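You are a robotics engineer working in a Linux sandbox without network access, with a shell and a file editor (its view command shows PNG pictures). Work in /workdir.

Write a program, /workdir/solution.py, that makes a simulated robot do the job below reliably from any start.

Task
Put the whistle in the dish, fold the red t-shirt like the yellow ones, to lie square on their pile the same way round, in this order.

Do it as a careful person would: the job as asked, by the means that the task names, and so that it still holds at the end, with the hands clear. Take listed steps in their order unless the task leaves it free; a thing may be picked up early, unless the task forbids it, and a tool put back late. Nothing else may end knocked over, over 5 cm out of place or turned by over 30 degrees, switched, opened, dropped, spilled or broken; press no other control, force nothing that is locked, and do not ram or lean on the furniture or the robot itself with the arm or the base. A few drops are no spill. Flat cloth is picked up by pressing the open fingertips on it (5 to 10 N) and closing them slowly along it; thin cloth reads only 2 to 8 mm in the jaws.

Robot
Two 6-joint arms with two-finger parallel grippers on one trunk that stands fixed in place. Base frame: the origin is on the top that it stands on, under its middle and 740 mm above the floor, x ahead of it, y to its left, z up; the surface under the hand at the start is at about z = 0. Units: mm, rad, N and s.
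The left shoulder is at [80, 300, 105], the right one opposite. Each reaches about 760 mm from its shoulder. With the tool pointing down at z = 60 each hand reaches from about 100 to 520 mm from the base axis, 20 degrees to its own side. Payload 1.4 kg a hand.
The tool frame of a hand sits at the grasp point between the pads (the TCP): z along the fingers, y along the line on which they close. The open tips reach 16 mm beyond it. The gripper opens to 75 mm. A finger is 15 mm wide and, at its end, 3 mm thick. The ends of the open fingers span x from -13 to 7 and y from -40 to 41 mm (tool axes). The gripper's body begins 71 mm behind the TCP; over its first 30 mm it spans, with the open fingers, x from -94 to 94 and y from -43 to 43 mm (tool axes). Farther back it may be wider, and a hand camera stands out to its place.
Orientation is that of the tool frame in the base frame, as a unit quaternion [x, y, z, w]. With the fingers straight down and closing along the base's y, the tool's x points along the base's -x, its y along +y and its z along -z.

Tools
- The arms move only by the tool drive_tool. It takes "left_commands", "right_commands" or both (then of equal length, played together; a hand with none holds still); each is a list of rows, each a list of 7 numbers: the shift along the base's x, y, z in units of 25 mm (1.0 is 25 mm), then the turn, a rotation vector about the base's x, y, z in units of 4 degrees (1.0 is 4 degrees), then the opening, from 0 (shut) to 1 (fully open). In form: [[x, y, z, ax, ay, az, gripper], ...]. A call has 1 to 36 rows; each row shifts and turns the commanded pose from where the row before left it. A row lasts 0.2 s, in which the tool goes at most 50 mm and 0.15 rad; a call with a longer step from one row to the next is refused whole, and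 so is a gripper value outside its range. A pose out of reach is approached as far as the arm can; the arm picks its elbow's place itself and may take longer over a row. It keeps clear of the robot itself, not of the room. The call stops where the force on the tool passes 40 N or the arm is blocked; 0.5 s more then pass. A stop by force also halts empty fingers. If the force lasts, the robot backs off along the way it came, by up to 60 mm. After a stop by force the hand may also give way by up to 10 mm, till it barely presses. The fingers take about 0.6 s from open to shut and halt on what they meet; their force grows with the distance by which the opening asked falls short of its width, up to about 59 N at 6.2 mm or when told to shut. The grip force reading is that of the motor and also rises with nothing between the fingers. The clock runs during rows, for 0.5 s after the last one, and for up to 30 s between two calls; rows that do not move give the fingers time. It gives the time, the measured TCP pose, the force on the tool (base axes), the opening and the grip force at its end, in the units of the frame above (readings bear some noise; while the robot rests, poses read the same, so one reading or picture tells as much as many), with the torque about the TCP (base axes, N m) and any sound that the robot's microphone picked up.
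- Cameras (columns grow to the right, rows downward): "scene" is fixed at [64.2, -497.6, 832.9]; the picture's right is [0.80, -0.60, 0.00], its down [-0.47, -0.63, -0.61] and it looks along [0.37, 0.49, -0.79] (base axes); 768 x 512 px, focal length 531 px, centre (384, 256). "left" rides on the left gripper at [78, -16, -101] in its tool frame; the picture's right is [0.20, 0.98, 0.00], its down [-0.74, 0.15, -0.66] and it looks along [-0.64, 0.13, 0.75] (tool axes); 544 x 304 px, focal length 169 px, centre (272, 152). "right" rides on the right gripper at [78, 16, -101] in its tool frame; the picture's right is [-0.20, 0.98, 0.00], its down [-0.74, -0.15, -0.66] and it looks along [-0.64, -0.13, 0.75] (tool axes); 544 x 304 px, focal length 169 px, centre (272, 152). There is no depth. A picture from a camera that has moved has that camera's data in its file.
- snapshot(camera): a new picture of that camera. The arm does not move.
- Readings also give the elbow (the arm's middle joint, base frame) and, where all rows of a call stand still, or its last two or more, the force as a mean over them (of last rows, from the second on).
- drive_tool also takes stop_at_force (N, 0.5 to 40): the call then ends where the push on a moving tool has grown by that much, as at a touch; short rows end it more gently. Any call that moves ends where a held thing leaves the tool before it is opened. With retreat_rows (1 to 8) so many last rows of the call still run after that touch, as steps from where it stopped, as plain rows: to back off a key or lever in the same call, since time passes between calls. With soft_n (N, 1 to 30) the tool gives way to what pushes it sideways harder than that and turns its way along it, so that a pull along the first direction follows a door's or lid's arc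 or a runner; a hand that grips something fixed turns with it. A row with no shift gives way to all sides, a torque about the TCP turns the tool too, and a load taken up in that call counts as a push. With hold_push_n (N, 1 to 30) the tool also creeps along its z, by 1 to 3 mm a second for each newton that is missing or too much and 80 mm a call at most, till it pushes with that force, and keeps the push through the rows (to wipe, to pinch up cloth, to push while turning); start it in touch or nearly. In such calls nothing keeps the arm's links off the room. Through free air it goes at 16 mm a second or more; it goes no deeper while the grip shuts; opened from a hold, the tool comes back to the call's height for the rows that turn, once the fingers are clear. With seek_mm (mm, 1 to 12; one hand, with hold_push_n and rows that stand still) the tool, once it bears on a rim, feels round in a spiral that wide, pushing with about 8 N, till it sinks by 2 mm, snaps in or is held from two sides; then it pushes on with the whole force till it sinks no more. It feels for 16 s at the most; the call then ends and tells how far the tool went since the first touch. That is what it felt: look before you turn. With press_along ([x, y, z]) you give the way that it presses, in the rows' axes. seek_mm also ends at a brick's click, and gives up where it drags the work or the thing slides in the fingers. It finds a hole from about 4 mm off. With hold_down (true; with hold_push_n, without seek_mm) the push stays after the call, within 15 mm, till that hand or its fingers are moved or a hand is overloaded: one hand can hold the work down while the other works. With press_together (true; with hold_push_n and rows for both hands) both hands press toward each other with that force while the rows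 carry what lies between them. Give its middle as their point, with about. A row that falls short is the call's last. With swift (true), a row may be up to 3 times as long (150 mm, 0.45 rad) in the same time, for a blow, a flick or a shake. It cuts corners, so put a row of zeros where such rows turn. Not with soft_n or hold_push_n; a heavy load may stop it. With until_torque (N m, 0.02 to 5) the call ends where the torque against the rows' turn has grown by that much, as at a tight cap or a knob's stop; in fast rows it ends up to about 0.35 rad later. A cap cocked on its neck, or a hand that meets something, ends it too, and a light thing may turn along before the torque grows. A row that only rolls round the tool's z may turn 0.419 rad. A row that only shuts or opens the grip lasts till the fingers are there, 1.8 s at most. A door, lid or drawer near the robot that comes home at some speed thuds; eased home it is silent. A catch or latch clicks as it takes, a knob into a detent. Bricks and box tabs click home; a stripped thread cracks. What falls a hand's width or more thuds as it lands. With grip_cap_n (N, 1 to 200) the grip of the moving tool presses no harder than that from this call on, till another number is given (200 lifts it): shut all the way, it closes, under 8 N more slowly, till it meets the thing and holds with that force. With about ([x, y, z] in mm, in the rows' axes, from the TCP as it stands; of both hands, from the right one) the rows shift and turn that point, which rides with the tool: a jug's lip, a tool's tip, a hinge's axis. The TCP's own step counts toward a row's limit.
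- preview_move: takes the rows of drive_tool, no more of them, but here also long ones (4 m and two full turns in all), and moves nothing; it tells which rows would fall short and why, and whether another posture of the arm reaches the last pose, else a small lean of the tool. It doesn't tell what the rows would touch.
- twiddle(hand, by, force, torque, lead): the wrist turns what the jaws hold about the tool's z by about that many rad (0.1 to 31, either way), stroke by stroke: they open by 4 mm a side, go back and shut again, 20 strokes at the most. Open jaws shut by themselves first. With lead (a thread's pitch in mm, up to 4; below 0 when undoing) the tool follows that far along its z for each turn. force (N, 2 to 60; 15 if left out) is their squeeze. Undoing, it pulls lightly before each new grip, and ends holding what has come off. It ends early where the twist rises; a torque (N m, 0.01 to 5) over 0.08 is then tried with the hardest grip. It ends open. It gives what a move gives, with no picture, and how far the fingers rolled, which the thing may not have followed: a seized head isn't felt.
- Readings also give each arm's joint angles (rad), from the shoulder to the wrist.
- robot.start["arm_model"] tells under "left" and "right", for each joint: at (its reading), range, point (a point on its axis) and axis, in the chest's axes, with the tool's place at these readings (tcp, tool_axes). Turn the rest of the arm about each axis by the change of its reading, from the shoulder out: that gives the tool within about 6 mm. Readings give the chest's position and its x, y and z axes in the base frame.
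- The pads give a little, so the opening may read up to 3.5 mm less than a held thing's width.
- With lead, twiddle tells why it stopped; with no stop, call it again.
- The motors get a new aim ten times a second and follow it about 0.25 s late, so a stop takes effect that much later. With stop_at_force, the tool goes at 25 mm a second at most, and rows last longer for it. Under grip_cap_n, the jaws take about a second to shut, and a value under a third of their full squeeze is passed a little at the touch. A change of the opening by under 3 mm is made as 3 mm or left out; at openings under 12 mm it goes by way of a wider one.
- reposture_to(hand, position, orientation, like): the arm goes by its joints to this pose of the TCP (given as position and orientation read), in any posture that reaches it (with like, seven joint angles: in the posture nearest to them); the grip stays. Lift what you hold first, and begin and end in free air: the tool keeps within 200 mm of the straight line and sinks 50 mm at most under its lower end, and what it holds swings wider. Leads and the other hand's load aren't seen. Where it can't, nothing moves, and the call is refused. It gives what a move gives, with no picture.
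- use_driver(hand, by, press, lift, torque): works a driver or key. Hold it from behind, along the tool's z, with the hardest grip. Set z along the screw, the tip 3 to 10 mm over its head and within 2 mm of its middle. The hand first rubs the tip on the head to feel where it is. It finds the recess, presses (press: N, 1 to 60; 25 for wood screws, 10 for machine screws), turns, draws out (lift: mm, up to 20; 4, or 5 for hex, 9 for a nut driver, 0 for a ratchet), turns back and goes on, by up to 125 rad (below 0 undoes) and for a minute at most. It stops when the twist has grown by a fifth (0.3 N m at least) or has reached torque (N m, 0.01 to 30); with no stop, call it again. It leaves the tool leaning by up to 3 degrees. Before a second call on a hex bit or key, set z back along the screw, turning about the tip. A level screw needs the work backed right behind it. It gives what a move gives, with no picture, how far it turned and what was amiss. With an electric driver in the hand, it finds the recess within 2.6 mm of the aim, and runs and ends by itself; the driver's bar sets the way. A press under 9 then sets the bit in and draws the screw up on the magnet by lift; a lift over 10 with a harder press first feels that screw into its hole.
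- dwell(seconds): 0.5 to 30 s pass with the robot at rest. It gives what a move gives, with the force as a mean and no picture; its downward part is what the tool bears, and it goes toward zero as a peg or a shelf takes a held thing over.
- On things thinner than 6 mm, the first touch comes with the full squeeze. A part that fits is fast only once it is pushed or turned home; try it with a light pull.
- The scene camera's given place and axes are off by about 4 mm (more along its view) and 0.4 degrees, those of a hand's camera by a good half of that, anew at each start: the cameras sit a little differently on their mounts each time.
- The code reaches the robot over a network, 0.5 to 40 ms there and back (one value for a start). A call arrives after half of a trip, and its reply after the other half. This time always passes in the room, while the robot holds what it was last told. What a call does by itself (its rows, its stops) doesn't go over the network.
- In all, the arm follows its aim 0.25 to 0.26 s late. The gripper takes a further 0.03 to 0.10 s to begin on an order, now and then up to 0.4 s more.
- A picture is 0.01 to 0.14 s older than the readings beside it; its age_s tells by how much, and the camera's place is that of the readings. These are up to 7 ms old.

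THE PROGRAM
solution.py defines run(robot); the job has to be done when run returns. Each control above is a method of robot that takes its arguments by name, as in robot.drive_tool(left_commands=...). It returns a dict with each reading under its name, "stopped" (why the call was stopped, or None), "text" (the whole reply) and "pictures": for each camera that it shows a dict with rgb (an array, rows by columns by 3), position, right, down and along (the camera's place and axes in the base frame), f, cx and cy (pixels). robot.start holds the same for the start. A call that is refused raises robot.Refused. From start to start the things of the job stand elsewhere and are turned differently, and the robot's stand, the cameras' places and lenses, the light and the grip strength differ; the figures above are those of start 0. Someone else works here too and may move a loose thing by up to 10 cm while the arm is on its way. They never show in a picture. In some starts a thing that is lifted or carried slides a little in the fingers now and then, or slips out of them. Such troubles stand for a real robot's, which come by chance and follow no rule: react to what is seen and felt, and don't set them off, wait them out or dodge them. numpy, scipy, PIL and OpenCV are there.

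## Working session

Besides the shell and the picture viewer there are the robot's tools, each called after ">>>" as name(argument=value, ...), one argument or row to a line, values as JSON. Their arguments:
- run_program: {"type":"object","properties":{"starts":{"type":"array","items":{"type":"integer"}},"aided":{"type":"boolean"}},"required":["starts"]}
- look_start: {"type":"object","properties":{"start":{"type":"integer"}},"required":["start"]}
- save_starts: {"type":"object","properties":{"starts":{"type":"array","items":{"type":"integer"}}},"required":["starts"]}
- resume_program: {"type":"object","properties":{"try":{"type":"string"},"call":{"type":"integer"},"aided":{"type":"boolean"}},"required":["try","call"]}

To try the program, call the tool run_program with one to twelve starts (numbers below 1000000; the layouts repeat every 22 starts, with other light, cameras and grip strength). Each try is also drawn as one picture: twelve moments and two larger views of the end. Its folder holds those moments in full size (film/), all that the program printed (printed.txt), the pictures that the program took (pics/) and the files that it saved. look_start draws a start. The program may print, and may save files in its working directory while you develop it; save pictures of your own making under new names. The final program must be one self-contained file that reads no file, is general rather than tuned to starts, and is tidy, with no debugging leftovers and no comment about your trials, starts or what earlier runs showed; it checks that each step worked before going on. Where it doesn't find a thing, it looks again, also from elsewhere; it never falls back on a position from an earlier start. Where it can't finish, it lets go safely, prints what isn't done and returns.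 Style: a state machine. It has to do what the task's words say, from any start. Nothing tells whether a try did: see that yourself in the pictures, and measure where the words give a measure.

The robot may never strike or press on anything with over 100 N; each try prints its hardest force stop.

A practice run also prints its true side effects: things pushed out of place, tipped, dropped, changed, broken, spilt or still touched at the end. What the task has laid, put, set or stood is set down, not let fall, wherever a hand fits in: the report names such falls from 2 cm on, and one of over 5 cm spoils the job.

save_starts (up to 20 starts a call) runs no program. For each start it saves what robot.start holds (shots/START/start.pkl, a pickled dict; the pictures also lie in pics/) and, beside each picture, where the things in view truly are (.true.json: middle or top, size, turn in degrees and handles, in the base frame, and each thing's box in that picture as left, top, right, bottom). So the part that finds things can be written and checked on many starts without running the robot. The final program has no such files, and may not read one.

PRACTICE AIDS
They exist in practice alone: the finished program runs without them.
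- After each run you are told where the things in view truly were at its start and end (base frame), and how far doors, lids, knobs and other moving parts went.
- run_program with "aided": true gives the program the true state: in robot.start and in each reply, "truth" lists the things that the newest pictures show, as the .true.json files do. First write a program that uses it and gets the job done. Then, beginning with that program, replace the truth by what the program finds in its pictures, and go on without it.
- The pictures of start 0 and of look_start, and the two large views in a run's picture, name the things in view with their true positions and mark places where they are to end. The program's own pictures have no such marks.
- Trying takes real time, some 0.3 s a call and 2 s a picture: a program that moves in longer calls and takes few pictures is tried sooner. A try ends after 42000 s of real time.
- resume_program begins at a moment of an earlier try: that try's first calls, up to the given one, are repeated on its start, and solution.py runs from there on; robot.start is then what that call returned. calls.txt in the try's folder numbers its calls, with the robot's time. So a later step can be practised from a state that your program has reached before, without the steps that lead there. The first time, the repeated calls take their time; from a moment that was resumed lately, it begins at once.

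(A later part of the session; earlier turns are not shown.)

```bash
cd /workdir; sed -n 321,700p src/job.py
```

```text
        """Where the hands hold the shirt so that it hangs free and straight."""
        return {h: vec(x, p[1], lay.drop + 52 + 0.44 * lay.flap * (h == "left")) for h, p in ends.items()}

    def plan_grasps(self, spots, *later):
        self.plan.errors.update({h: self.eyes.error(h, s.point) for h, s in spots.items()})
        return self.plan.grasps({h: s._replace(point=self.reading(h, s.point)) for h, s in spots.items()}, *later)

    def plan_lift(self, lay):
        span = lay.spots["left"].point - lay.spots["right"].point
        swing = wrap(np.pi / 2 - bearing(span))
        ends = self.lay_ends(lay, lay.length)
        slack = max(lay.length - norm(span), 0) / 2
        tops = {h: self.lay_tops(lay, ends, 422)[h] + vec(0, sign * slack, 15) for h, sign in pair(-1, 1).items()}
        grasps, cost = self.plan_grasps(lay.spots, tops, swing)
        stops = self.plan.track({h: g.pose for h, g in grasps.items()}, [
            self.stop({h: at_height(lay.spots[h].point * (1 - s) + tops[h] * s, 14 + (tops[h][2] - 14) * rise) for h in HANDS},
                      {h: grasps[h].azimuth + swing * s for h in HANDS})
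            for s, rise in ((0.02, 0.1), (0.15, 0.35), (0.35, 0.6), (0.55, 0.8), (0.8, 0.95), (1, 1))])
        return grasps, stops, {h: grasps[h].azimuth + swing for h in HANDS}, cost + self.plan.risk(stops)

    def can_lay(self, lay):
        if any(spot.point[0] > self.front - 20 or self.pile.holds(spot.point, 50) for spot in lay.spots.values()):
            return False
        try:
            cost = self.plan_lift(lay)[-1]
        except Stuck:
            cost = np.inf
        log("option", lay.name, [s.point.round()[:2] for s in lay.spots.values()], round(cost, 2))
        return cost < 3.5

    def grasp(self, grasps, height=60):
        """Hover, make sure that the shirt still lies there, correct the aim by the hands' cameras, and take it.
        Returns how far from its spot each hand has taken the cloth."""
        aimed, offsets = {h: self.eyes.error(h, at_height(g.pose.position, 0)) for h, g in grasps.items()}, {}
        self.arms.hover({h: g.pose for h, g in grasps.items()}, height)
        for hand, grasp in grasps.items():
            picture = self.eyes.picture(hand)
            view, distance = View([picture], 6), norm(TABLE.points - grasp.pose.tip - aimed[hand])
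            near = view.seen & (distance < 130) & (np.abs(self.cloth.depth) > 22)
            wrong = near & (view.red != self.cloth.mask) & ~TABLE.grown(self.cloth.print, 15)
            if wrong.sum() > 0.25 * near.sum() > 50 and not self.failures:
                raise Stuck("the shirt has moved")
            at_edge = norm(grasp.follow) > 5
            misses = MISSES * vec(1, picture.trust < 1, 0) @ turn(-grasp.bearing * UP)
            miss = self.cloth.shift_in(view, TABLE.points[distance < 55], 0, misses) * at_edge
            error, twist = self.eyes.misreading(hand, self.arms.pose(hand).position)
            log("  aim", hand, (aimed[hand] - error).round(), np.degrees(twist).round(), "miss", miss.round(), picture.trust)
            grasps[hand] = self.plan.corrected(hand, grasp, (aimed[hand] - error) * vec(1, 1, 0) + miss, -twist)
            offsets[hand] = miss * (picture.trust == 1)
        self.arms.take(grasps)
        return offsets

    def lift(self, stops, pace):
        self.arms.play(self.arms.path(stops[0], by_joints=True), slack=80)
        self.arms.settle(stops[0])
        self.arms.move(*stops[1:], pace=pace, by_joints=True)
        self.arms.check_hold(stops[0])

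    def span(self):
        left, right = (self.arms.pose(h).tip for h in HANDS)
        return norm(left + self.eyes.error("left", left) - right - self.eyes.error("right", right))

    def stretch(self, length):
        """Part the hands until the cloth is taut or this long. Returns how far apart they can be."""
        arms = self.arms
        while (before := self.span()) < length - 8:
            step = min((length - before) / 2, 13)
            arms.move({h: arms.aim[h]._replace(position=arms.aim[h].position + sign * step * Y)
                       for h, sign in pair(1, -1).items()})
            pull = (arms.read("right", "force") - arms.read("left", "force"))[1] / 2
            if pull > 8 or self.span() - before < 2 or (pull > 2.4 and self.span() - before < 1.5 * step):
                return self.span() - 8
        return min(self.span(), length)

    def lay(self):
        """Hang the shirt from two points and draw it toward the robot while it comes down."""
        arms, lay = self.arms, self.choice
        grasps, stops, azimuths, _ = self.plan_lift(lay)
        self.grasp(grasps)
        self.lift(stops, (70, 0.25))
        length = lay.length if lay.flap else self.stretch(lay.length)
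        ends = self.lay_ends(lay, length)
        tops = self.lay_tops(lay, ends, ends["right"][0] + lay.drop + 84)
        x = min(self.front + 44, *(self.plan.within_reach(h, p)[0] for h, p in tops.items()))
        tops = self.lay_tops(lay, ends, x)
        log("lay", length, ends, tops)
        stops = [self.stop({h: p + (tops[h] - p) * s for h, p in ends.items()}, azimuths) for s in (1, 0.75, 0.5, 0.25, 0)]
        if lay.flap:
            stops += [self.stop({**ends, "left": ends["left"] + lay.flap * vec(ahead, 0, up)}, azimuths, {"left": 0.8 * ahead * Y})
                      for ahead, up in ((0.4, 0.12), (0.8, -0.05), (1, -0.3))]
        stops = self.plan.track(arms.aim, stops)
        rows = arms.path(stops[0], pace=(48, 0.2), by_joints=True)
        rows += rows[-1:] * 4
        arms.play(rows + arms.through(stops[1:], rows[-1], pace=(55, 0.22), by_joints=True))
        arms.check_hold(HANDS)
        arms.release(HANDS, brushes={"left": X} if lay.flap else {})
        return self.did(lay.name)

    def drag_spots(self):
        """Where one hand may take the shirt, the best first: a loose end, else anywhere inside its outline."""
        cloth = self.cloth
        beside = self.table() & ~self.pile.holds(TABLE.points, 55) & ~self.dish.holds(TABLE.points, 35)
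        if self.failures < 2:
            if not self.history:
                tip = cloth.extreme(Y)
            else:
                tip = cloth.ends()[0] if self.history[-1] == "drag" else cloth.extreme(X)
            if TABLE.sample(beside, tip[None]):
                yield self.spot(tip, play=1.0)
        for area, z, angle in ((beside, 0, 2.0 * len(self.history)),
                               (self.pile.holds(TABLE.points, -30), PILE_TOP, self.pile.yaw + np.pi)):
            depth = np.minimum(cloth.depth, self.front - 35 - TABLE.points[..., 0]) * area
            inner = TABLE.points[depth > np.clip(depth.max() - 5, 15, 28)]
            for k in range(4 if len(inner) else 0):
                way = heading(angle + 2.0 * (self.failures + k))
                yield Spot.pinch(at_height(inner[(inner @ way).argmax()], z))

    def plan_drag(self):
        top = vec(335, self.left_limit() - 90, 555)
        end = top - vec(5, 520, 531)
        for spot in self.drag_spots():
            up = [at_height(spot.point * (1 - s) + top * s, z + spot.point[2] * (1 - s))
                  for s, z in ((0, 65), (0.1, 205), (0.4, 390), (1, top[2]))]
            try:
                grasps, cost = self.plan_grasps({"right": spot}, {"right": top})
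                if cost < 3.5:
                    return grasps, self.plan.track({"right": grasps["right"].pose}, [
                        self.stop({"right": p}, {"right": grasps["right"].azimuth})
                        for p in up + [top + (end - top) * s for s in (0.25, 0.5, 0.75, 1)]])
            except Stuck:
                continue
        raise Stuck("the shirt is out of reach")

    def drag_out(self):
        """Lift the shirt by one point and lay it out in a line, so that a far corner comes to its end."""
        grasps, stops = self.plan_drag()
        self.grasp(grasps, 100)
        self.lift(stops[:4], (90, 0.28))
        self.arms.move(*stops[4:], pace=(65, 0.25), by_joints=True)
        self.arms.check_hold(["right"])
        self.arms.release(["right"], 0.45)
        return self.did("drag")

    # ---- Folding

    def first_fold(self):
        """A point of the folded edge, the direction across the shirt, and how far in the collar's middle and the hem's corner lie."""
        fit = self.fit
        near = [self.cloth.extreme(-fit.rotation[:, 0], fit.place(vec(-FOLD_U, y, 0)), 60) for y in (-340, -50)]
        across = np.cross(unit(near[1] - near[0]), UP)
        return near[0], across, *((fit.place(np.array([(0, -412, 0), (150, 0, 0)])) - near[0]) @ across)

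    def half_folded(self):
        if self.fit.shape is not SIDEWAYS or self.cloth.face_up:
            return False
        collar, hem = self.first_fold()[2:]
        log("first fold: collar", collar, "hem", hem, self.cloth.area)
        return self.fit.score > 0.62 and abs(collar - FOLD_U) < 22 and abs(hem - 146 - FOLD_U) < 32

    def squared(self, length, tolerance, widest):
        """Whether the shirt is a tidy rectangle of this length and of the pile's width."""
        box = self.cloth.box(np.pi / 2)
        log("squared", box, self.cloth.excess(box), self.cloth.cover(box))
        return (abs(2 * box.half[0] - length) < tolerance and 152 < 2 * box.half[1] < widest
                and self.cloth.excess(box).max() < 24 and self.cloth.cover(box) > 0.9)

    def dragged(self, drag):
        """How far the shirt's trailing end has truly come in a drag by about so much."""
        view, way = View([self.eyes.picture("scene")], 6), unit(drag)
        tail = (self.cloth.depth > -45) & ((TABLE.points - self.cloth.extreme(-way)) @ way < 70)
        moved = self.cloth.shift_in(view, TABLE.points[tail] + drag, drag, MISSES)
        log("dragged", drag, moved - drag)
        return moved

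    def turn_over(self, spots, goals, drag=0 * X):
        """Carry two spots of an edge in an arc to their goals, like the page of a book; drag the shirt first."""
        onward = unit(sum(goals[h] - s.point for h, s in spots.items()) * vec(1, 1, 0))
        spans = {h: (goals[h] - s.point) @ onward for h, s in spots.items()}

        def stop(grasps, angle, shift):
            share = np.interp(angle, (0.6, 2.6), (0, 1))
            return self.stop({h: goals[h] + shift - span * onward * (1 + np.cos(angle)) / 2
                              + min(0.45 * span, 150) * np.sin(angle) * UP for h, span in spans.items()},
                             {h: g.azimuth + share * flip_roll(g.bearing, onward) for h, g in grasps.items()},
                             dict.fromkeys(HANDS, 0.85 * share * np.cross(UP, onward)))

        def route(grasps, moved):
            pull, steps = drag + 16 * unit(drag), int(np.ceil(norm(drag) / 45))
            places = [(0.6, min(k / steps, 1) * pull) for k in range(steps + 2)] if steps else [(0.6, drag)]
            places += [(0.6 + (np.pi - 0.6) * s, pull + (moved - pull) * s) for s in np.linspace(0, 1, 9)[1:]]
            return self.plan.track({h: g.pose for h, g in grasps.items()}, [stop(grasps, *place) for place in places])

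        later = ({h: p + drag for h, p in goals.items()}, 0.0, onward)
        self.rehearse(route(self.plan_grasps(spots, *later)[0], drag)[-1])
        grasps, cost = self.plan_grasps(spots, *later)
        self.grasp(grasps)
        stops = route(grasps, drag)
        log("turn", [s.point.round() for s in spots.values()], goals, drag, cost, self.plan.risk(stops))
        poses([{h: g.pose for h, g in grasps.items()}] + stops)
        self.lift(stops[:-8] if drag.any() else stops, (35, 0.2))
        if drag.any():
            stops = route(grasps, self.dragged(drag))
            peek(self)
            self.arms.move(*stops[-8:], pace=(35, 0.2), by_joints=True)
            self.arms.check_hold(HANDS)
        self.arms.arrive(stops[-1])
        peek(self)
        self.arms.release(HANDS, brushes=dict.fromkeys(HANDS, onward))

    def fold_second_side(self):
        """Turn the far side over, a little farther at the hem than at the sleeve, which keeps it shut later on."""
        edge, across, collar, hem = self.first_fold()
        spots = pair(self.hem_corner(), self.spot(self.cloth.nearest_edge(self.fit.place(vec(236, -291, 0))),
                                                  self.fit.rotation @ heading(np.pi + 0.3), 23, play=0.3, tilt=0.15))
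        pleats = np.clip(collar + 214 - (spots["right"].point - edge) @ across, 0, 20)
        widths = pair(np.clip(hem - 78, 142, 156), np.clip(2 * collar - 8, 159, 165) - pleats / 2)
        log("second: d", [(s.point - edge) @ across for s in spots.values()], "collar", collar, "hem", hem)
        left, right = (s.point + (widths[h] - (s.point - edge) @ across) * across for h, s in spots.items())
        self.turn_over(spots, {h: mirrored(s.point, left, np.cross(unit(left - right), UP)) + 15 * UP for h, s in spots.items()})
        return self.did("second side")

    def fold_in_half(self):
        """Draw the strip by its hem to where both hands have room, and lay the hem on the shoulders."""
        box = self.cloth.box(np.pi / 2)
        along, sides = heading(box.yaw), pair(heading(box.yaw - np.pi / 2), heading(box.yaw + np.pi / 2))
        depth = 26 + 3 * self.failures
        spots = {h: Spot(self.cloth.inside_corner(along, side, depth, 22), box.yaw + np.pi + 0.1, 0.25, depth + 21.0,
                         (0.17, 0.08, 0), -0.25 * side * (h == "right")) for h, side in sides.items()}
        half = norm(spots["left"].point - spots["right"].point) / 2 + 3
        middle = box.centre - (box.half[0] - depth - 18) * along + 4 * sides["left"] + 20 * UP
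        goals = {h: middle + half * side for h, side in sides.items()}
        distance = max(min(self.pile.corners()[:, 1].min() - 52, 24) - box.centre[1], 0)
        ahead = np.clip(290 - box.centre[0] - distance * along[0], 0, 0.14 * distance)
        self.turn_over(spots, goals, distance * along + ahead * X)
        return self.did("half")

    def stack_route(self, box, grasps, points):
        """Stops for the hands that hold the folded shirt at these points: nine up and over to the pile, the rest down on it."""
        pile, along, out = self.pile, heading(box.yaw), heading(self.pile.yaw)
        start, collar = sum(points.values()) / 2, box.local(self.cloth.collar(box))
        offsets = {h: 1.03 * (p - start) for h, p in points.items()}
        hang, swing = box.local(start)[0] - collar[0], wrap(pile.yaw + np.pi - box.yaw)
        edge = pile.centre - FOLDED_HALF[0] * out + 0.3 * collar[1] * np.cross(UP, out) + pile.top * UP

        def frame(swung, flipped):
            return turn(swing * swung * UP) @ turn(np.pi * flipped * np.cross(along, UP))

        def upright(z):
            """The place at this height over the pile that is nearest to its rear edge and within the left hand's reach."""
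            place = edge - 12 * np.cross(UP, out) + z * UP
            tip = self.reading("left", place + frame(1, 0.5) @ offsets["left"])
            return place + out * ((self.plan.within_reach("left", tip - 8 * out, 3) - tip) @ out - 4)

        def stop(centre, swung, flipped):
            ridges = {h: heading(g.bearing + np.pi / 2) for h, g in grasps.items()}
            return (self.stop({h: centre + frame(swung, flipped) @ offset for h, offset in offsets.items()},
                              {h: g.azimuth + swing * swung + flip_roll(g.bearing, -along) * flipped for h, g in grasps.items()},
                              dict.fromkeys(HANDS, 1.4 * np.cross(UP, out) * max(flipped - 0.5, 0)), 3),
                    {h: (ridges[h] @ g.pose.axes, frame(swung, flipped) @ ridges[h]) for h, g in grasps.items()})

        top, over, touch = start - 0.6 * hang * along + (hang + 90) * UP, upright(hang + 52), upright(hang - 2)
        end = edge + (96 + hang / 2) * out + 23 * UP
        places = [(start + (top - start) * vec(s * s, s * s, s), 0, s / 2) for s in (0.2, 0.45, 0.7, 1)]
        places += [(top + (over - top) * s, min(1.25 * s, 1), 0.5) for s in (0.2, 0.4, 0.6, 0.8, 1)]
        places += [(touch + (end - touch) * vec(s, s, s ** 1.25), 1, 0.5 + s / 2) for s in np.linspace(0, 1, 7)]
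        log("route", list(points.values()), hang, pile, end)
        return self.plan.track({h: g.pose for h, g in grasps.items()}, *zip(*(stop(*place) for place in places)))

    def stack(self):
        """Lift the folded shirt by its fold, set its collar on that of the pile and lay it down from there."""
        arms, box, depth = self.arms, self.cloth.box(np.pi / 2), 32 + 4 * self.failures
        pile = self.pile = self.search(find_pile, self.table(), keep(self, self.look_at_pile()))
        along, side, out, inward = heading(box.yaw), heading(box.yaw - np.pi / 2), heading(pile.yaw), box.yaw + np.pi + 0.17
        points = {h: self.cloth.rim(box.centre + aside * side, along) + depth * heading(inward) for h, aside in pair(60, -60).items()}
        spots = {h: Spot(points[h], inward, 0.15, depth + 22.0, (0.28, 0.2), lean * side) for h, lean in pair(-0.25, 0.45).items()}
        later = ({h: pile.centre + 75 * out + aside * np.cross(UP, out) for h, aside in pair(60, -60).items()},
                 wrap(pile.yaw + np.pi - box.yaw), -along)
        self.rehearse(self.stack_route(box, self.plan_grasps(spots, *later)[0], points)[-1])
        grasps, cost = self.plan_grasps(spots, *later)
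        points = {h: points[h] + offset for h, offset in self.grasp(grasps).items()}
        if min(map(arms.width, HANDS)) < 3.8 and self.failures < 2:
            raise Stuck("a hand does not hold all layers")
        stops = self.stack_route(box, grasps, points)
        log("stack", cost, self.plan.risk(stops))
        poses([{h: g.pose for h, g in grasps.items()}] + stops)
        self.lift(stops[:9], (35, 0.2))
        arms.arrive(stops[8])
        peek(self)
        arms.play(arms.through(stops[9:], pace=(28, 0.2), by_joints=True), slack=80)
        arms.check_hold(HANDS)
        arms.arrive(stops[-1])
        peek(self)
        arms.release(HANDS, brushes=dict.fromkeys(HANDS, out))
        self.did("stack")
        return "check_pile"

    def check_pile(self):
        """A shirt that does not lie neatly on the pile is taken off and folded anew."""
        pictures = self.look_at_pile() + [self.eyes.picture("scene")]
        pictures[-1].trust = 0.05
        keep(self, pictures)
        self.cloth = Cloth(View(pictures, PILE_TOP + 10, 40))
        self.shirt_done = self.cloth.flaw(self.pile) < 1
        log("ON PILE", self.cloth.box(self.pile.yaw), self.pile, self.cloth.flaw(self.pile))
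        dump(self, pictures, PILE_TOP + 10, 40)
        return "find_whistle" if self.shirt_done else "inspect"


def run(robot):
    Job(Traced(robot)).run()
```

```bash
cd /workdir; cat src/shirt.py src/things.py
```

```text
class Cloth:
    """The red shirt as it lies on the table."""

    def __init__(self, view):
        parts = blobs(TABLE.closed(TABLE.opened(view.red, 3), 5))
        if not parts or parts[0].sum() * TABLE.cell ** 2 < 8000:
            raise Stuck("the red shirt is not in sight")
        near = TABLE.grown(parts[0], 30)
        red = np.any([part for part in parts if (part & near).any()], axis=0)
        white = (view.whiteness > 0.2) & TABLE.closed(red, 75)
        self.mask = ndimage.binary_fill_holes(TABLE.closed(red | white, 5))
        self.print = TABLE.opened(self.mask & ~red & (view.light > np.median(view.light[red]) + 0.45), 3)
        self.light = np.float32(view.light)
        self.points = TABLE.points[self.mask]
        self.centre = self.points.mean(axis=0)
        self.area = len(self.points) * TABLE.cell ** 2
        self.face_up = self.print.sum() * TABLE.cell ** 2 > 250
        self.depth = cv2.GaussianBlur(TABLE.depth(self.mask), (0, 0), 1.5)
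        slope = -np.stack(np.gradient(self.depth), axis=-1)
        self.normals = slope / (norm(slope)[..., None] + 1e-6)
        rim = TABLE.grown(self.mask, 8) & ~self.mask
        self.hidden = (rim & ~view.seen).sum() / rim.sum()

    def extreme(self, outward, near=None, radius=50):
        """The cloth's farthest point in a direction, or the farthest one near a given point."""
        points = self.points
        if near is not None:
            distances = norm(points - near)
            points = points[distances < max(radius, distances.min() + 15)]
        reach = points @ outward
        return points[reach > reach.max() - 3].mean(axis=0)

    def shift_in(self, view, points, guess, misses):
        """How far the outline has shifted at these points of a newer view: the guess, plus the miss that fits best."""
        points = points[TABLE.sample(view.seen, points) > 0]
        wrong = TABLE.sample(self.mask, points - guess - misses[:, None]) != TABLE.sample(view.red, points)
        return guess + misses[(wrong.sum(axis=1) * TABLE.cell ** 2 + 15 * norm(misses)).argmin()]

    def nearest_edge(self, point):
        rim = TABLE.points[np.abs(self.depth) < TABLE.cell]
        return rim[norm(rim - point).argmin()]

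    def inward(self, point):
        return unit(self.points[norm(self.points - point) < 60].mean(axis=0) - point)

    def inside_corner(self, end, side, from_end, from_side):
        """The point so far inside the cloth from the edges that face these two directions."""
        reach = self.points @ end
        across = (self.points @ side)[np.abs(reach - reach.max() + 45) < 10].max() - from_side
        return self.rim(across * side, end) - from_end * end

    def rim(self, point, way):
        """Where a line through the point leaves the cloth for good."""
        aside = norm(np.cross(self.points - point, way))
        return point + way * ((self.points[aside < aside.min() + 6] - point) @ way).max()

    def collar(self, box):
        """The point midway between the collar's tips, at the rear end of the folded shirt's rectangle."""
        tips = [self.extreme(-heading(box.yaw), box.centre + turn(box.yaw * UP) @ vec(-box.half[0], side, 0), 40)
                for side in (-56, 56)]
        middle = box.local(sum(tips) / 2)
        return box.centre + turn(box.yaw * UP) @ vec(middle[0], np.clip(middle[1], -10, 10), 0)

    def ends(self):
        """The two points that lie farthest apart, the left one first."""
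        ways = heading(np.radians(np.arange(0, 180, 5)))
        way = ways[np.ptp(self.points @ ways.T, axis=0).argmax()]
        return self.extreme(way), self.extreme(-way)

    def box(self, yaw):
        """The rectangle that the cloth's straight edges follow, with its yaw nearest to the given one."""
        def edges(k):
            local = self.points @ turn(yaw * UP)
            places = np.percentile(local[:, 1 - k], range(10, 91, 8), method="nearest")
            lanes = [local[np.abs(local[:, 1 - k] - at) < 4, k] for at in places]
            return places, np.array([(lane.min() - 0.5, lane.max() + 0.5) for lane in lanes])

        yaw += wrap(TABLE.rectangle(TABLE.opened(self.mask, 25)).yaw - yaw, np.pi / 2)
        places, sides = edges(1)
        yaw += np.clip(np.polyfit(places, sides.mean(axis=1), 1)[0], -0.2, 0.2)
        low, high = np.transpose([np.median(edges(k)[1], axis=0) for k in (0, 1)])
        return Block(turn(yaw * UP) @ at_height(low + high, 0) / 2, yaw, (high - low) / 2, 0.0)

    def excess(self, box):
        """How far the cloth sticks out of a rectangle, along it and across it."""
        return np.abs(box.local(self.points)[:, :2]).max(axis=0) - box.half

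    def cover(self, box):
        """The share of a rectangle that the cloth covers."""
        return self.mask[box.holds(TABLE.points)].mean()

    def neckline(self, box):
        """The lowest point of the collar's double seam, in the axes of the folded shirt's rectangle."""
        seams = np.minimum(cv2.morphologyEx(self.light, cv2.MORPH_BLACKHAT, TABLE.disc(6)), 0.2)
        seams *= (self.depth > 6) & ~TABLE.grown(self.print, 10)
        places = Grid((10 - box.half[0], -50), (70 - box.half[0], 51), 2.5).points.reshape(-1, 1, 3)
        arcs = (places - 40 * X + radius * heading(np.linspace(-1.1, 1.1, 21)) for radius in (40, 52, 55, 58))
        inner, *outer = (TABLE.sample(seams, box.centre + arc @ turn(-box.yaw * UP), 1).mean(axis=1) for arc in arcs)
        return places[(inner + np.max(outer, axis=0)).argmax(), 0]

    def flaw(self, pile):
        """The worst flaw of the shirt as it lies folded on the pile, as a share of what is allowed."""
        if not self.face_up:
            return np.inf
        box = self.box(pile.yaw)
        on_pile, size = pile.local(self.points)[:, :2], np.ptp(box.local(self.points)[:, :2], axis=0)
        edges = np.array([on_pile.max(axis=0), -on_pile.min(axis=0)])
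        printed = box.local(TABLE.points[self.print]).mean(axis=0)
        return max(np.abs(edges - FOLDED_HALF).max() / 23, np.abs(size - 2 * FOLDED_HALF).max() / 23,
                   (FOLDED_HALF - box.half).max() / 12.5, (self.excess(box) / (15, 13)).max(), abs(box.yaw - pile.yaw) / 0.14,
                   (1 - self.area / size.prod()) / 0.17, abs(printed[0] - 42) / 30, abs(printed[1]) / 30,
                   abs(self.neckline(box)[1]) / 26)


def trace(corners, step):
    """Evenly spaced points round a counter-clockwise polygon, and the outward normals there."""
    points, normals = [], []
    for a, b in zip(corners, np.roll(corners, -1, axis=0)):
        count = max(round(norm(b - a) / step), 1)
        points += [a + (b - a) * (k + 0.5) / count for k in range(count)]
        normals += [np.cross(unit(b - a), UP)] * count
    return np.array(points), np.array(normals)


class Shape:
    """The outline of the shirt when it has been laid out in a certain way (x ahead, y to the left).

    The edge nearer than x = loose is the one that the hands let go of, and may lie anyhow."""

    def __init__(self, name, corners, loose, give):
        self.name, self.loose, self.give = name, loose, give
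        self.corners = np.array(corners, float) @ np.eye(2, 3)
        outline, normals = trace(self.corners, 12)
        firm = outline[:, 0] > loose
        self.outline, self.normals = outline[firm], normals[firm]
        self.middle = outline.mean(axis=0)
        self.knots = self.middle + np.array([(x, y, 0) for x in range(-180, 181, 120) for y in range(-240, 241, 120)])

    def basis(self, points):
        """The ways in which the shape can be bent, stretched and shifted."""
        bumps = np.exp(-(norm(points[..., None, :] - self.knots) / 130) ** 2)
        return np.concatenate([self.give * bumps, 0.006 * self.give * (points - self.middle)[..., :2],
                               30 + 0 * points[..., :1]], axis=-1)


SLANT = ((0, 0), (185, 150), (200, 120), (285, 130), (275, 275), (245, 350), (180, 425), (110, 455), (0, 490))
BY_SLEEVES = Shape("by sleeves", ((-15, -235), (15, -240), (75, -205), (85, -158), (335, -150), (335, 150), (85, 158),
                                  (75, 205), (15, 240), (-15, 235)), 0, 8)
HEM_RIGHT = Shape("hem right", SLANT, 5, 14)
HEM_LEFT = Shape("hem left", [(x, -y) for x, y in SLANT[::-1]], 5, 14)
SIDEWAYS = Shape("sideways", ((-115, -395), (-56, -427), (0, -412), (56, -427), (128, -388), (248, -310), (198, -232),
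                              (155, -245), (150, 0), (-115, 0)), -70, 8)
SHAPES = (BY_SLEEVES, HEM_RIGHT, HEM_LEFT, SIDEWAYS)


class Fit:
    """A shape, placed and bent so as to follow the cloth's outline."""

    def __init__(self, cloth, shape):
        self.cloth, self.shape = cloth, shape
        _, self.middle, angle = max((self.placing(a) for a in np.radians(np.arange(-30, 31, 5))), key=lambda p: p[0])
        self.rotation = turn(angle * UP)
        basis = shape.basis(shape.outline)
        self.bend = np.zeros((basis.shape[1], 2))
        for spread in (30, 30, 22, 22, 16, 16, 12, 12):
            depth, normals, agree = self.compare()
            weights = agree / (1 + (depth / np.where(depth > 0, 2 * spread, spread)) ** 2) ** 2 / 8 ** 2
            rows = (basis[:, :, None] * normals[:, None, :]).reshape(len(basis), -1)
            wanted = depth + rows @ self.bend.ravel()
            self.bend = np.linalg.solve((rows.T * weights) @ rows + np.eye(rows.shape[1]),
                                        (rows.T * weights) @ wanted).reshape(-1, 2)
        depth, _, agree = self.compare()
        self.matched = agree * np.exp(-(depth / 9) ** 2)
        region = self.region(self.place(trace(shape.corners, 10)[0]))
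        near = ((TABLE.points - self.middle) @ self.rotation + shape.middle)[..., 0] < shape.loose + 20
        self.odd = ((region != cloth.mask) * np.where(near, 0.3, 1)).sum() / region.sum()
        self.score = self.matched.mean() - 2 * self.odd - 0.005 * (self.bend ** 2).sum()

    def placing(self, angle):
        """Where the stiff shape fits best at this angle: how well, the place of its middle, the angle."""
        cloth, shape, cell, half = self.cloth, self.shape, 4 * TABLE.cell, 32
        edge = np.exp(-(cloth.depth / 22) ** 2)[..., None] * cloth.normals
        image = cv2.blur(np.float32(np.dstack([edge, cloth.mask])), (4, 4))[::4, ::4]
        rotation = turn(angle * UP)

        def cells(points):
            return np.int32(((points - shape.middle) @ rotation.T)[:, :2] / cell + half + 0.5)

        layers = np.zeros((3, 2 * half + 1, 2 * half + 1), np.float32)
        layers[(slice(2), *cells(shape.outline).T)] = (shape.normals @ rotation.T)[:, :2].T
        cv2.fillPoly(layers[2], [cells(shape.corners)[:, ::-1]], 0.2)
        image = np.pad(image, ((half, half), (half, half), (0, 0)))
        _, score, _, at = cv2.minMaxLoc(cv2.matchTemplate(image, np.dstack(layers), cv2.TM_CCORR))
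        return score, TABLE.low + cell * vec(at[1], at[0], 0), angle

    def place(self, points):
        """Where points of the shape lie on the table."""
        return (self.middle + (points - self.shape.middle) @ self.rotation.T
                + self.shape.basis(points) @ self.bend @ np.eye(2, 3))

    def region(self, points):
        cells = np.int32((points - TABLE.low)[:, 1::-1] / TABLE.cell + 0.5)
        return cv2.fillPoly(np.zeros(self.cloth.mask.shape, np.uint8), [cells], 1) > 0

    def compare(self):
        """For the shape's outline: how deep in the cloth, the cloth's normal, and how well they agree."""
        points = self.place(self.shape.outline)
        normals = np.stack([TABLE.sample(self.cloth.normals[..., k], points, 1) for k in (0, 1)], axis=-1)
        cosine = (normals * (self.shape.normals @ self.rotation.T)[:, :2]).sum(axis=-1)
        return TABLE.sample(self.cloth.depth, points, 1), normals, np.clip((cosine - 0.6) / 0.25, 0, 1)


WHISTLE_HALF, DISH_HALF, PILE_HALF = vec(27, 11), vec(51, 36), vec(108, 88)
WHISTLE_TOP, DISH_TOP, PILE_TOP = 22.0, 18.0, 50.0
FOLDED_HALF = vec(114, 94)


def find_box(strength, seen, levels, half, limit):
    """The patch that stands out in strength and comes nearest to a rectangle of this size, or None."""
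    best, area = None, 4 * half.prod() / TABLE.cell ** 2
    for level in levels:
        labels, _ = ndimage.label(strength > level, np.ones((3, 3)))
        sizes = np.bincount(labels.ravel())
        for label in np.flatnonzero((sizes > 0.3 * area) & (sizes < 2 * area)):
            patch = labels == label
            box, hull = TABLE.rectangle(patch), TABLE.hull(patch)
            around = TABLE.grown(hull, 12) & ~TABLE.grown(hull, 5)
            misfit = (np.abs(box.half - half).sum() + 30 * max(0.85 - hull.sum() * TABLE.cell ** 2 / (4 * box.half.prod()), 0)
                      + 25 * (strength[around] > level - 0.08).mean() + 25 * max(0.8 - seen[around].mean(), 0))
            if misfit < limit:
                best, limit = box, misfit
    return best


def find_whistle(pictures, area):
    view = View(pictures, WHISTLE_TOP / 2)
    cloth = TABLE.grown(TABLE.opened(view.red | view.yellow, 20), 12)
    top = TABLE.grown(TABLE.opened(view.grey & (view.light > -0.4), 8), 45)
    strength = np.where(area & top & view.seen & ~cloth, view.warmth, 9)
    box = find_box(strength, view.seen, np.arange(0.25, 1.3, 0.1), WHISTLE_HALF, 17)
    return box and box._replace(top=WHISTLE_TOP)


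def find_dish(pictures, area):
    view = View(pictures, DISH_TOP - 2)
    cloth = TABLE.closed(TABLE.opened(view.red | view.yellow, 15), 60)
    box = find_box(view.whiteness * (area & ~cloth), view.seen, np.arange(0.08, 0.6, 0.05), DISH_HALF, 11)
    return box and box._replace(top=DISH_TOP)


def footprint(pictures, colour, levels, area):
    """The rectangle that a thick flat thing of this colour covers on all of the levels, or None."""
    parts = [blobs(TABLE.closed(TABLE.opened(getattr(View(pictures, z), colour) & area, 4), 15)) for z in levels]
    common = all(parts) and np.all([TABLE.hull(part[0]) for part in parts], axis=0)
    return TABLE.rectangle(common) if np.any(common) else None


def find_pile(pictures, area):
    """The yellow pile, with its yaw pointing from the collar to the fold, or None."""
    box = footprint(pictures, "yellow", (PILE_TOP - 4, 14), area)
    if box is None or np.abs(box.half - PILE_HALF).max() > 14:
        return None
    view = View(pictures, PILE_TOP - 4)
    printed = box.local(TABLE.points[box.holds(TABLE.points, -20) & view.seen & ~view.yellow])[:, 0]
    return box._replace(yaw=wrap(box.yaw + np.pi * (printed.mean() < 0)), top=PILE_TOP) if len(printed) else None


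def front_edge(pictures):
    """How far ahead the table top reaches."""
    bare = blobs(TABLE.opened(View(pictures, 0).bare, 8))
    return np.percentile(TABLE.points[bare[0]][:, 0], 99.5) + 12
```

```bash
cd /workdir; cat src/vision.py; cat dev/trace.py; cat dev/mk.sh dev/m3.sh dev/res.sh
```

```text
class Grid:
    """Square cells over a part of the table; the first index runs along x, the second along y."""

    def __init__(self, low, high, cell):
        self.low, self.cell = at_height(low, 0), cell
        steps = [np.arange(a, b, cell) for a, b in zip(low[:2], high[:2])]
        self.points = np.stack(np.meshgrid(*steps, [0.0], indexing="ij"), axis=-1)[:, :, 0]

    def sample(self, image, points, order=0):
        index = np.moveaxis((points - self.low)[..., :2], -1, 0) / self.cell
        return ndimage.map_coordinates(image.astype(np.float32), index, order=order, mode="nearest")

    def depth(self, mask):
        """Distance to the outline of the mask: above zero inside it, below zero outside."""
        inside, outside = (cv2.distanceTransform(np.uint8(m), cv2.DIST_L2, 5) for m in (mask, ~mask))
        return np.where(mask, inside - 0.5, 0.5 - outside) * self.cell

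    def disc(self, radius):
        size = 2 * int(radius / self.cell + 0.5) + 1
        return cv2.getStructuringElement(cv2.MORPH_ELLIPSE, (size, size))

    def opened(self, mask, radius):
        return cv2.morphologyEx(np.uint8(mask), cv2.MORPH_OPEN, self.disc(radius)) > 0

    def closed(self, mask, radius):
        return cv2.morphologyEx(np.uint8(mask), cv2.MORPH_CLOSE, self.disc(radius)) > 0

    def grown(self, mask, radius):
        return cv2.dilate(np.uint8(mask), self.disc(radius)) > 0

    def rectangle(self, mask):
        """The tightest rectangle round a mask, with the bearing of its long side."""
        centre, size, angle = cv2.minAreaRect(np.float32(self.points[mask][:, :2]))
        angle = np.radians(angle) + (np.pi / 2 if size[0] < size[1] else 0)
        return Block(at_height(centre, 0), wrap(angle, np.pi), (vec(max(size), min(size)) + self.cell) / 2, 0.0)

    def hull(self, mask):
        cells = np.int32(np.argwhere(mask)[:, ::-1])
        return cv2.fillConvexPoly(np.zeros(mask.shape, np.uint8), cv2.convexHull(cells), 1) > 0


TABLE = Grid((40, -800), (680, 500), 2.5)


def blobs(mask):
    """The connected parts of a mask, largest first."""
    labels, count = ndimage.label(mask)
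    sizes = np.bincount(labels.ravel())[1:]
    return [labels == k + 1 for k in np.argsort(-sizes)[:min(count, 8)]]


class Picture:
    """A camera picture, with the robot's own parts blanked out."""

    def __init__(self, data, balls, radii, gripper=None):
        self.rgb = np.float32(data["rgb"])
        self.position = np.array(data["position"], float)
        self.axes = np.array([data["right"], data["down"], data["along"]], float)
        self.focal, self.centre = data["f"], vec(data["cx"], data["cy"]) - 0.5
        self.neutral, self.trust = np.zeros(3), 1.0
        self.clear = np.full(self.rgb.shape[:2], 255, np.uint8)
        for pixel, depth, radius in zip(*self.project(balls), radii):
            if depth > radius + 20:
                stretch = np.hypot(1, norm(pixel - self.centre) / self.focal)
                cv2.circle(self.clear, np.int32(pixel).tolist(), int((radius + 8) * self.focal / depth * stretch), 0, -1)
        if gripper is not None:
            hull = cv2.convexHull(np.int32(self.project(gripper)[0]))
            cv2.fillConvexPoly(self.clear, hull, 0)
            cv2.polylines(self.clear, [hull], True, 0, 9)

    def project(self, points):
        local = (points - self.position) @ self.axes.T
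        return self.centre + self.focal * local[..., :2] / np.maximum(local[..., 2:], 1), local[..., 2]

    def flatten(self, grid, z):
        """Logarithms of the colours seen on the level z, against the table top's own, and how well
        each cell is seen (0: not at all)."""
        points = grid.points + z * UP
        pixels, depth = self.project(points)
        pixels = np.float32(np.clip(pixels, -9, 9999))
        colours = cv2.remap(self.rgb, pixels, None, cv2.INTER_LINEAR, borderMode=cv2.BORDER_REPLICATE)
        seen = (cv2.remap(self.clear, pixels, None, cv2.INTER_LINEAR) == 255) & (depth > 1)
        distance = norm(points - self.position)
        steepness = (self.position[2] - z) / distance
        quality = seen * (steepness > 0.35) * steepness ** 2 * self.focal / distance
        return np.log(colours + 8) - self.neutral, self.trust * quality

    def table_colour(self):
        """The commonest grey on the table, or None where too little of it shows."""
        colours, quality = self.flatten(TABLE, 0)
        colours = colours[(quality > 0) & (np.abs(TABLE.points[..., 0] - 305) < 195)]
        colours = colours[np.abs(np.diff(colours)).max(axis=1) < 0.25]
        return np.median(colours, axis=0) if len(colours) > 500 else None


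class View:
    """What pictures show on one level, sorted by colour; each cell comes from those that see it best."""

    def __init__(self, pictures, z, choosy=3):
        colours, quality = (np.array(a) for a in zip(*(picture.flatten(TABLE, z) for picture in pictures)))
        weights = (quality / (quality.max(axis=0) + 1e-9))[..., None] ** choosy
        colours = (colours * weights).sum(axis=0) / (weights.sum(axis=0) + 1e-9)
        self.seen = quality.max(axis=0) > 0
        self.light = colours.mean(axis=-1)
        red_green, green_blue = colours[..., 0] - colours[..., 1], colours[..., 1] - colours[..., 2]
        self.grey = self.seen & (np.abs(red_green) < 0.22) & (np.abs(green_blue) < 0.22)
        self.red = self.seen & (red_green - green_blue > 0.35) & (red_green > 0.45)
        self.yellow = self.seen & (green_blue - red_green > 0.25) & (green_blue > 0.45)
        self.warmth = self.seen * np.minimum(red_green + green_blue, 4 * np.minimum(red_green, green_blue + 0.05))
        self.whiteness = self.seen * (self.light - np.abs(red_green) / 2 - np.abs(green_blue))
        self.bare = self.grey & (np.abs(self.light) < 0.4)

    def grain(self):
        """The fine pattern of the bare table top, and where that shows."""
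        bare = np.float32(~TABLE.grown(~self.bare, 8))
        fine, coarse = (cv2.GaussianBlur(np.float32(self.light) * bare, (0, 0), s)
                        / (cv2.GaussianBlur(bare, (0, 0), s) + 1e-6) for s in (1.2, 7))
        return np.clip(fine - coarse, -0.05, 0.05) * bare, bare


class Eyes:
    """Takes pictures, and finds where a hand camera truly is from the pattern of the table top."""

    POLE = np.outer(np.arange(30, 900, 25), UP)
    POLE_RADII = np.where(POLE[:, 2] < 130, 45, 18)
    ARM_RADII = np.maximum(Kinematics.RADII, 38)

    def __init__(self, arms):
        self.arms = arms
        self.neutral = {}
        self.grain, self.weight = np.zeros((2,) + TABLE.points.shape[:2], np.float32)
        self.errors = {h: [] for h in HANDS}

    def picture(self, camera):
        data = self.arms.robot.snapshot(camera=camera)["pictures"][camera]
        balls = [self.arms.kin[h].balls(self.arms.joints(h))[:12 if h == camera else None] for h in HANDS]
        radii = [self.ARM_RADII[:len(b)] for b in balls]
        picture = Picture(data, np.vstack(balls + [self.POLE]), np.concatenate(radii + [self.POLE_RADII]),
                          self.gripper_hull(camera) if camera in HANDS else None)
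        if self.neutral.get(camera) is None:
            self.neutral[camera] = picture.table_colour()
        if self.neutral[camera] is not None:
            picture.neutral = self.neutral[camera]
        if camera in HANDS:
            tcp, axes = self.arms.pose(camera).position, picture.axes
            local = axes @ (tcp - picture.position)
            if self.register(picture):
                self.errors[camera].append((tcp, picture.position + local @ picture.axes - tcp,
                                            turn_between(axes.T, picture.axes.T)))
            else:
                picture.trust = 0.3
                picture.position = picture.position + self.error(camera, tcp)
        return picture

    def misreading(self, hand, point):
        """The shift and the turn by which a hand near this point truly differs from how it is read."""
        if not self.errors[hand]:
            return np.zeros((2, 3))
        known = np.array(self.errors[hand])
        return np.average(known[:, 1:], axis=0, weights=1 / (norm(known[:, 0] - point) ** 2 + 30 ** 2) ** 2)

    def error(self, hand, point):
        return self.misreading(hand, point)[0] * vec(1, 1, 0)

    def gripper_hull(self, hand):
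        pose, half = self.arms.pose(hand), self.arms.width(hand) / 2
        outline = ((5, half + 3, 12), (-14, half + 3, 16), (-2, half + 22, -62), (-80, half + 30, -55),
                   (-10, 62, -75), (-10, 55, -105), (-80, 55, -130))
        return pose.position + np.array([(x, side * y, z) for side in (-1, 1) for x, y, z in outline]) @ pose.axes.T

    def learn(self, picture):
        """Add the table's pattern from a picture of known pose, where none is known yet."""
        pattern, bare = View([picture], 0).grain()
        new = (bare > 0) & (self.weight == 0) & (picture.trust == 1)
        self.grain[new], self.weight[new] = pattern[new], 1

    def matches(self, picture, reach):
        """Points of the table as the picture places them, and where their pattern truly lies."""
        pattern, bare = View([picture], 0).grain()
        padded, side, pairs = np.pad(self.grain, reach), 12, []
        for i in range(side, len(bare) - side, 7):
            for j in range(side, len(bare[0]) - side, 7):
                patch = np.s_[i - side:i + side, j - side:j + side]
                if bare[patch].mean() > 0.7 and self.weight[patch].mean() > 0.6:
                    window = padded[i - side:i + side + 2 * reach, j - side:j + side + 2 * reach]
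                    _, score, _, at = cv2.minMaxLoc(cv2.matchTemplate(window, pattern[patch], cv2.TM_CCOEFF_NORMED))
                    if score > 0.45:
                        pairs.append(TABLE.points[i, j] + np.outer((0, TABLE.cell), vec(at[1] - reach, at[0] - reach, 0)))
        return np.swapaxes(np.reshape(pairs, (-1, 2, 3)), 0, 1)

    def register(self, picture):
        """Correct the picture's pose; tells whether that worked."""
        position, axes, change = picture.position, picture.axes, np.zeros(6)

        def pose(change):
            return position + 9 * change[:3], axes @ turn(0.06 * change[3:]).T

        def misses(change):
            place, turned = pose(change)
            world = rays @ turned
            return (place - world * place[2] / world[:, 2:] - true)[:, :2]

        def residuals(change, spread):
            miss = misses(change)
            return np.append(miss / np.hypot(spread, norm(miss))[:, None], change / 2)

        for reach, spreads in ((24, (25, 10, 5)), (8, (5, 3)), (4, (3,))):
            seen, true = self.matches(picture, reach)
            if len(seen) < 12:
                break
            rays = (seen - picture.position) @ picture.axes.T
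            for spread in spreads:
                change = optimize.least_squares(residuals, change, args=(spread,), max_nfev=30).x
            picture.position, picture.axes = pose(change)
        else:
            if (norm(misses(change)) < 3).sum() > max(10, 0.6 * len(seen)) and np.abs(change).max() < 4:
                return True
        picture.position, picture.axes = position, axes
        return False

# ---- development only: logs every call and saves the readings with each picture
import time as _time, builtins as _b, json as _json, pickle as _pickle
_LOG=[]
def log(*a):
    if not _LOG: _LOG.append(open('log.txt','w'))
    _b.print(*map(_fmt,a),file=_LOG[0],flush=True)
def _fmt(v):
    if isinstance(v,Block): return f"<{v.centre[0]:.0f},{v.centre[1]:.0f} {np.degrees(v.yaw):.0f}d {2*v.half[0]:.0f}x{2*v.half[1]:.0f}>"
    if isinstance(v,dict): return '{'+' '.join(f'{k}:{_fmt(x)}' for k,x in v.items())+'}'
    if isinstance(v,(list,tuple,np.ndarray)): return '['+','.join(_fmt(x) for x in v)+']'
    if isinstance(v,(float,np.floating)): return f'{v:.0f}' if abs(v)>=20 or np.isinf(v) or v==round(v) else f'{v:.2f}'
    return str(v)
class Traced:
    def __init__(self,robot):
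        self.r=robot; self.start=dict(robot.start); self.Refused=robot.Refused; self.w0=_time.time(); self.n=0; self.shots=0
        if 'left_position' not in self.start: self.start.update(robot.dwell(seconds=0.5))
        self.start.setdefault('arm_model',ARM_MODEL); self.last=self.start; self.truth=self.start.get('truth')
    def __getattr__(self,name):
        def call(**k):
            r=getattr(self.r,name)(**k); self.n+=1
            if r.get('truth'): self.truth=r['truth']
            if name=='preview_move':
                if 'short' in r['text']: log('   preview:',r['text'].replace('\n',' / ')[:200])
            elif name=='snapshot':
                self.shots+=1
                _json.dump({k_:v for k_,v in self.last.items() if k_ not in ('pictures','text','arm_model','truth')}|{'truth':self.truth,'camera':k['camera']},open(f'state_{self.shots:03d}.json','w'))
                s=self.shirt()
                log(f"[{self.n}] snap {self.shots} {k['camera']}",{a:s[a] for a in ('own_corners','neck','lies_open','top_z') if a in s} if s and k['camera']=='scene' else '')
            else:
                self.last=r; hs=[h for h in HANDS if h+'_commands' in k] or HANDS
                extra=[l[:160] for l in r['text'].split('\n') if not l.startswith(('left_','right_','time','chest')) and 'joints allow' not in l]
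                log(f"[{self.n}] w{_time.time()-self.w0:.0f} t{r['time']}",*[f"| {h[0]} {np.round(r[h+'_position']).astype(int).tolist()} F{np.round(r[h+'_force']).astype(int).tolist()} w{r[h+'_gripper_width']} g{r[h+'_grip_force']:.0f}" for h in hs],r['stopped'] or '',*extra)
            return r
        return call
    def shirt(self):
        for t in self.truth or []:
            if t['name']=='red t-shirt': return t
MAX_STATES=250; MAX_ACTIONS=70; LAST_RETRY=48; LATE=5800
def variant(job):
    return ''
def peek(job):
    log('PEEK',job.robot.shots+1)
    n=job.robot.shots+1; P={c:job.robot.snapshot(camera=c)['pictures'][c] for c in ('scene',)+HANDS}
    for p in P.values(): p['rgb']=cv2.imencode('.jpg',np.uint8(p['rgb']),[1,97])[1]
    _pickle.dump(dict(pics=P,pile=tuple(job.pile),neutral=job.eyes.neutral,readings={k:v for k,v in job.arms.readings.items() if k.startswith(HANDS)}),open(f'peek_{n:03d}.pkl','wb'))
def late(job,stacked): return _time.time()-job.robot.w0>LATE-2000*stacked
def keep(job,pictures):
    job.kept=getattr(job,'kept',0)+1
    _pickle.dump(dict(pics=[{**vars(p),'rgb':np.uint8(p.rgb)} for p in pictures],truth=job.robot.truth,pile=tuple(job.pile),history=list(job.history)),open(f'over_{job.kept:02d}.pkl','wb'))
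    return pictures
def dump(job,pictures,z=6,choosy=3):
    C,Q=(np.array(a) for a in zip(*(p.flatten(TABLE,z) for p in pictures))); W=(Q/(Q.max(0)+1e-9))[...,None]**choosy
    c=(C*W).sum(0)/(W.sum(0)+1e-12); im=np.uint8(np.clip(np.exp(c)*125-8,0,255)*(Q.max(0)>0)[...,None])
    job.dumps=getattr(job,'dumps',0)+1; f=job.fit; s=job.robot.shirt()
    _pickle.dump(dict(im=im,colours=np.float16(c),quality=np.float16(Q.max(0)),history=list(job.history),failures=job.failures,truth=job.robot.truth,call=job.robot.n,
        outline=f.place(f.shape.outline),matched=f.matched,score=f.score,shape=f.shape.name,pile=tuple(job.pile),dish=tuple(job.dish),front=job.front,errors=job.eyes.errors,grain=np.float16(job.eyes.grain),weight=job.eyes.weight>0),open(f'look_{job.dumps:02d}.pkl','wb'))
    log('LOOK',job.dumps,'call',job.robot.n,job.history[-1:],f'{f.shape.name} {f.score:.2f} area {job.cloth.area:.0f} print {job.cloth.print.sum()*6.25:.0f} hidden {job.cloth.hidden:.2f} trust',[p.trust for p in pictures])

def poses(stops):
    for st in stops: log('     ',*[f"{h[0]} {_fmt(p.tip.round())} z{_fmt(p.axes[:,2].round(1))} y{_fmt(p.axes[:,1].round(1))}" for h,p in st.items()])
def where():
    import traceback,sys
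    tb=sys.exc_info()[2]; names=[f.name for f in traceback.extract_tb(tb)][2:]
    while tb.tb_next: tb=tb.tb_next
    v=tb.tb_frame.f_locals
    return '@'+'>'.join(n for n in names if n[0]!='<')+(f" {v['hand']} {_fmt(np.reshape(v['positions'],(-1,3))[0])} {_fmt(v['axes'][0].T.round(1))}" if 'positions' in v else '')
#!/bin/bash
cd /workdir; cat src/base.py src/plan.py src/motion.py src/vision.py src/things.py src/shirt.py src/job.py dev/armmodel.py dev/trace.py "$@" > solution.py
#!/bin/bash
cd /workdir; for p in ${PILES:-292,282 285,215 255,109}; do echo PILE $p; PILE=$p STEP=${STEP:-10} PYTHONDONTWRITEBYTECODE=1 python3 dev/mock.py; grep "TROUBLE\|^turn" /tmp/mock/log.txt;  grep -A18 "^stack" /tmp/mock/log.txt | sed -n "${L:-1,3p;6p;12p;18p}"; done
#!/bin/bash
# res.sh "last step" "states to stop at" "NAME=value,..."
cd /workdir; echo "RESUME=['$1']; STOP_AT='${2:-drag_out lay}'.split(); SET=dict($3)" > /tmp/cfg.py; dev/mk.sh /tmp/cfg.py dev/res.py $4
```

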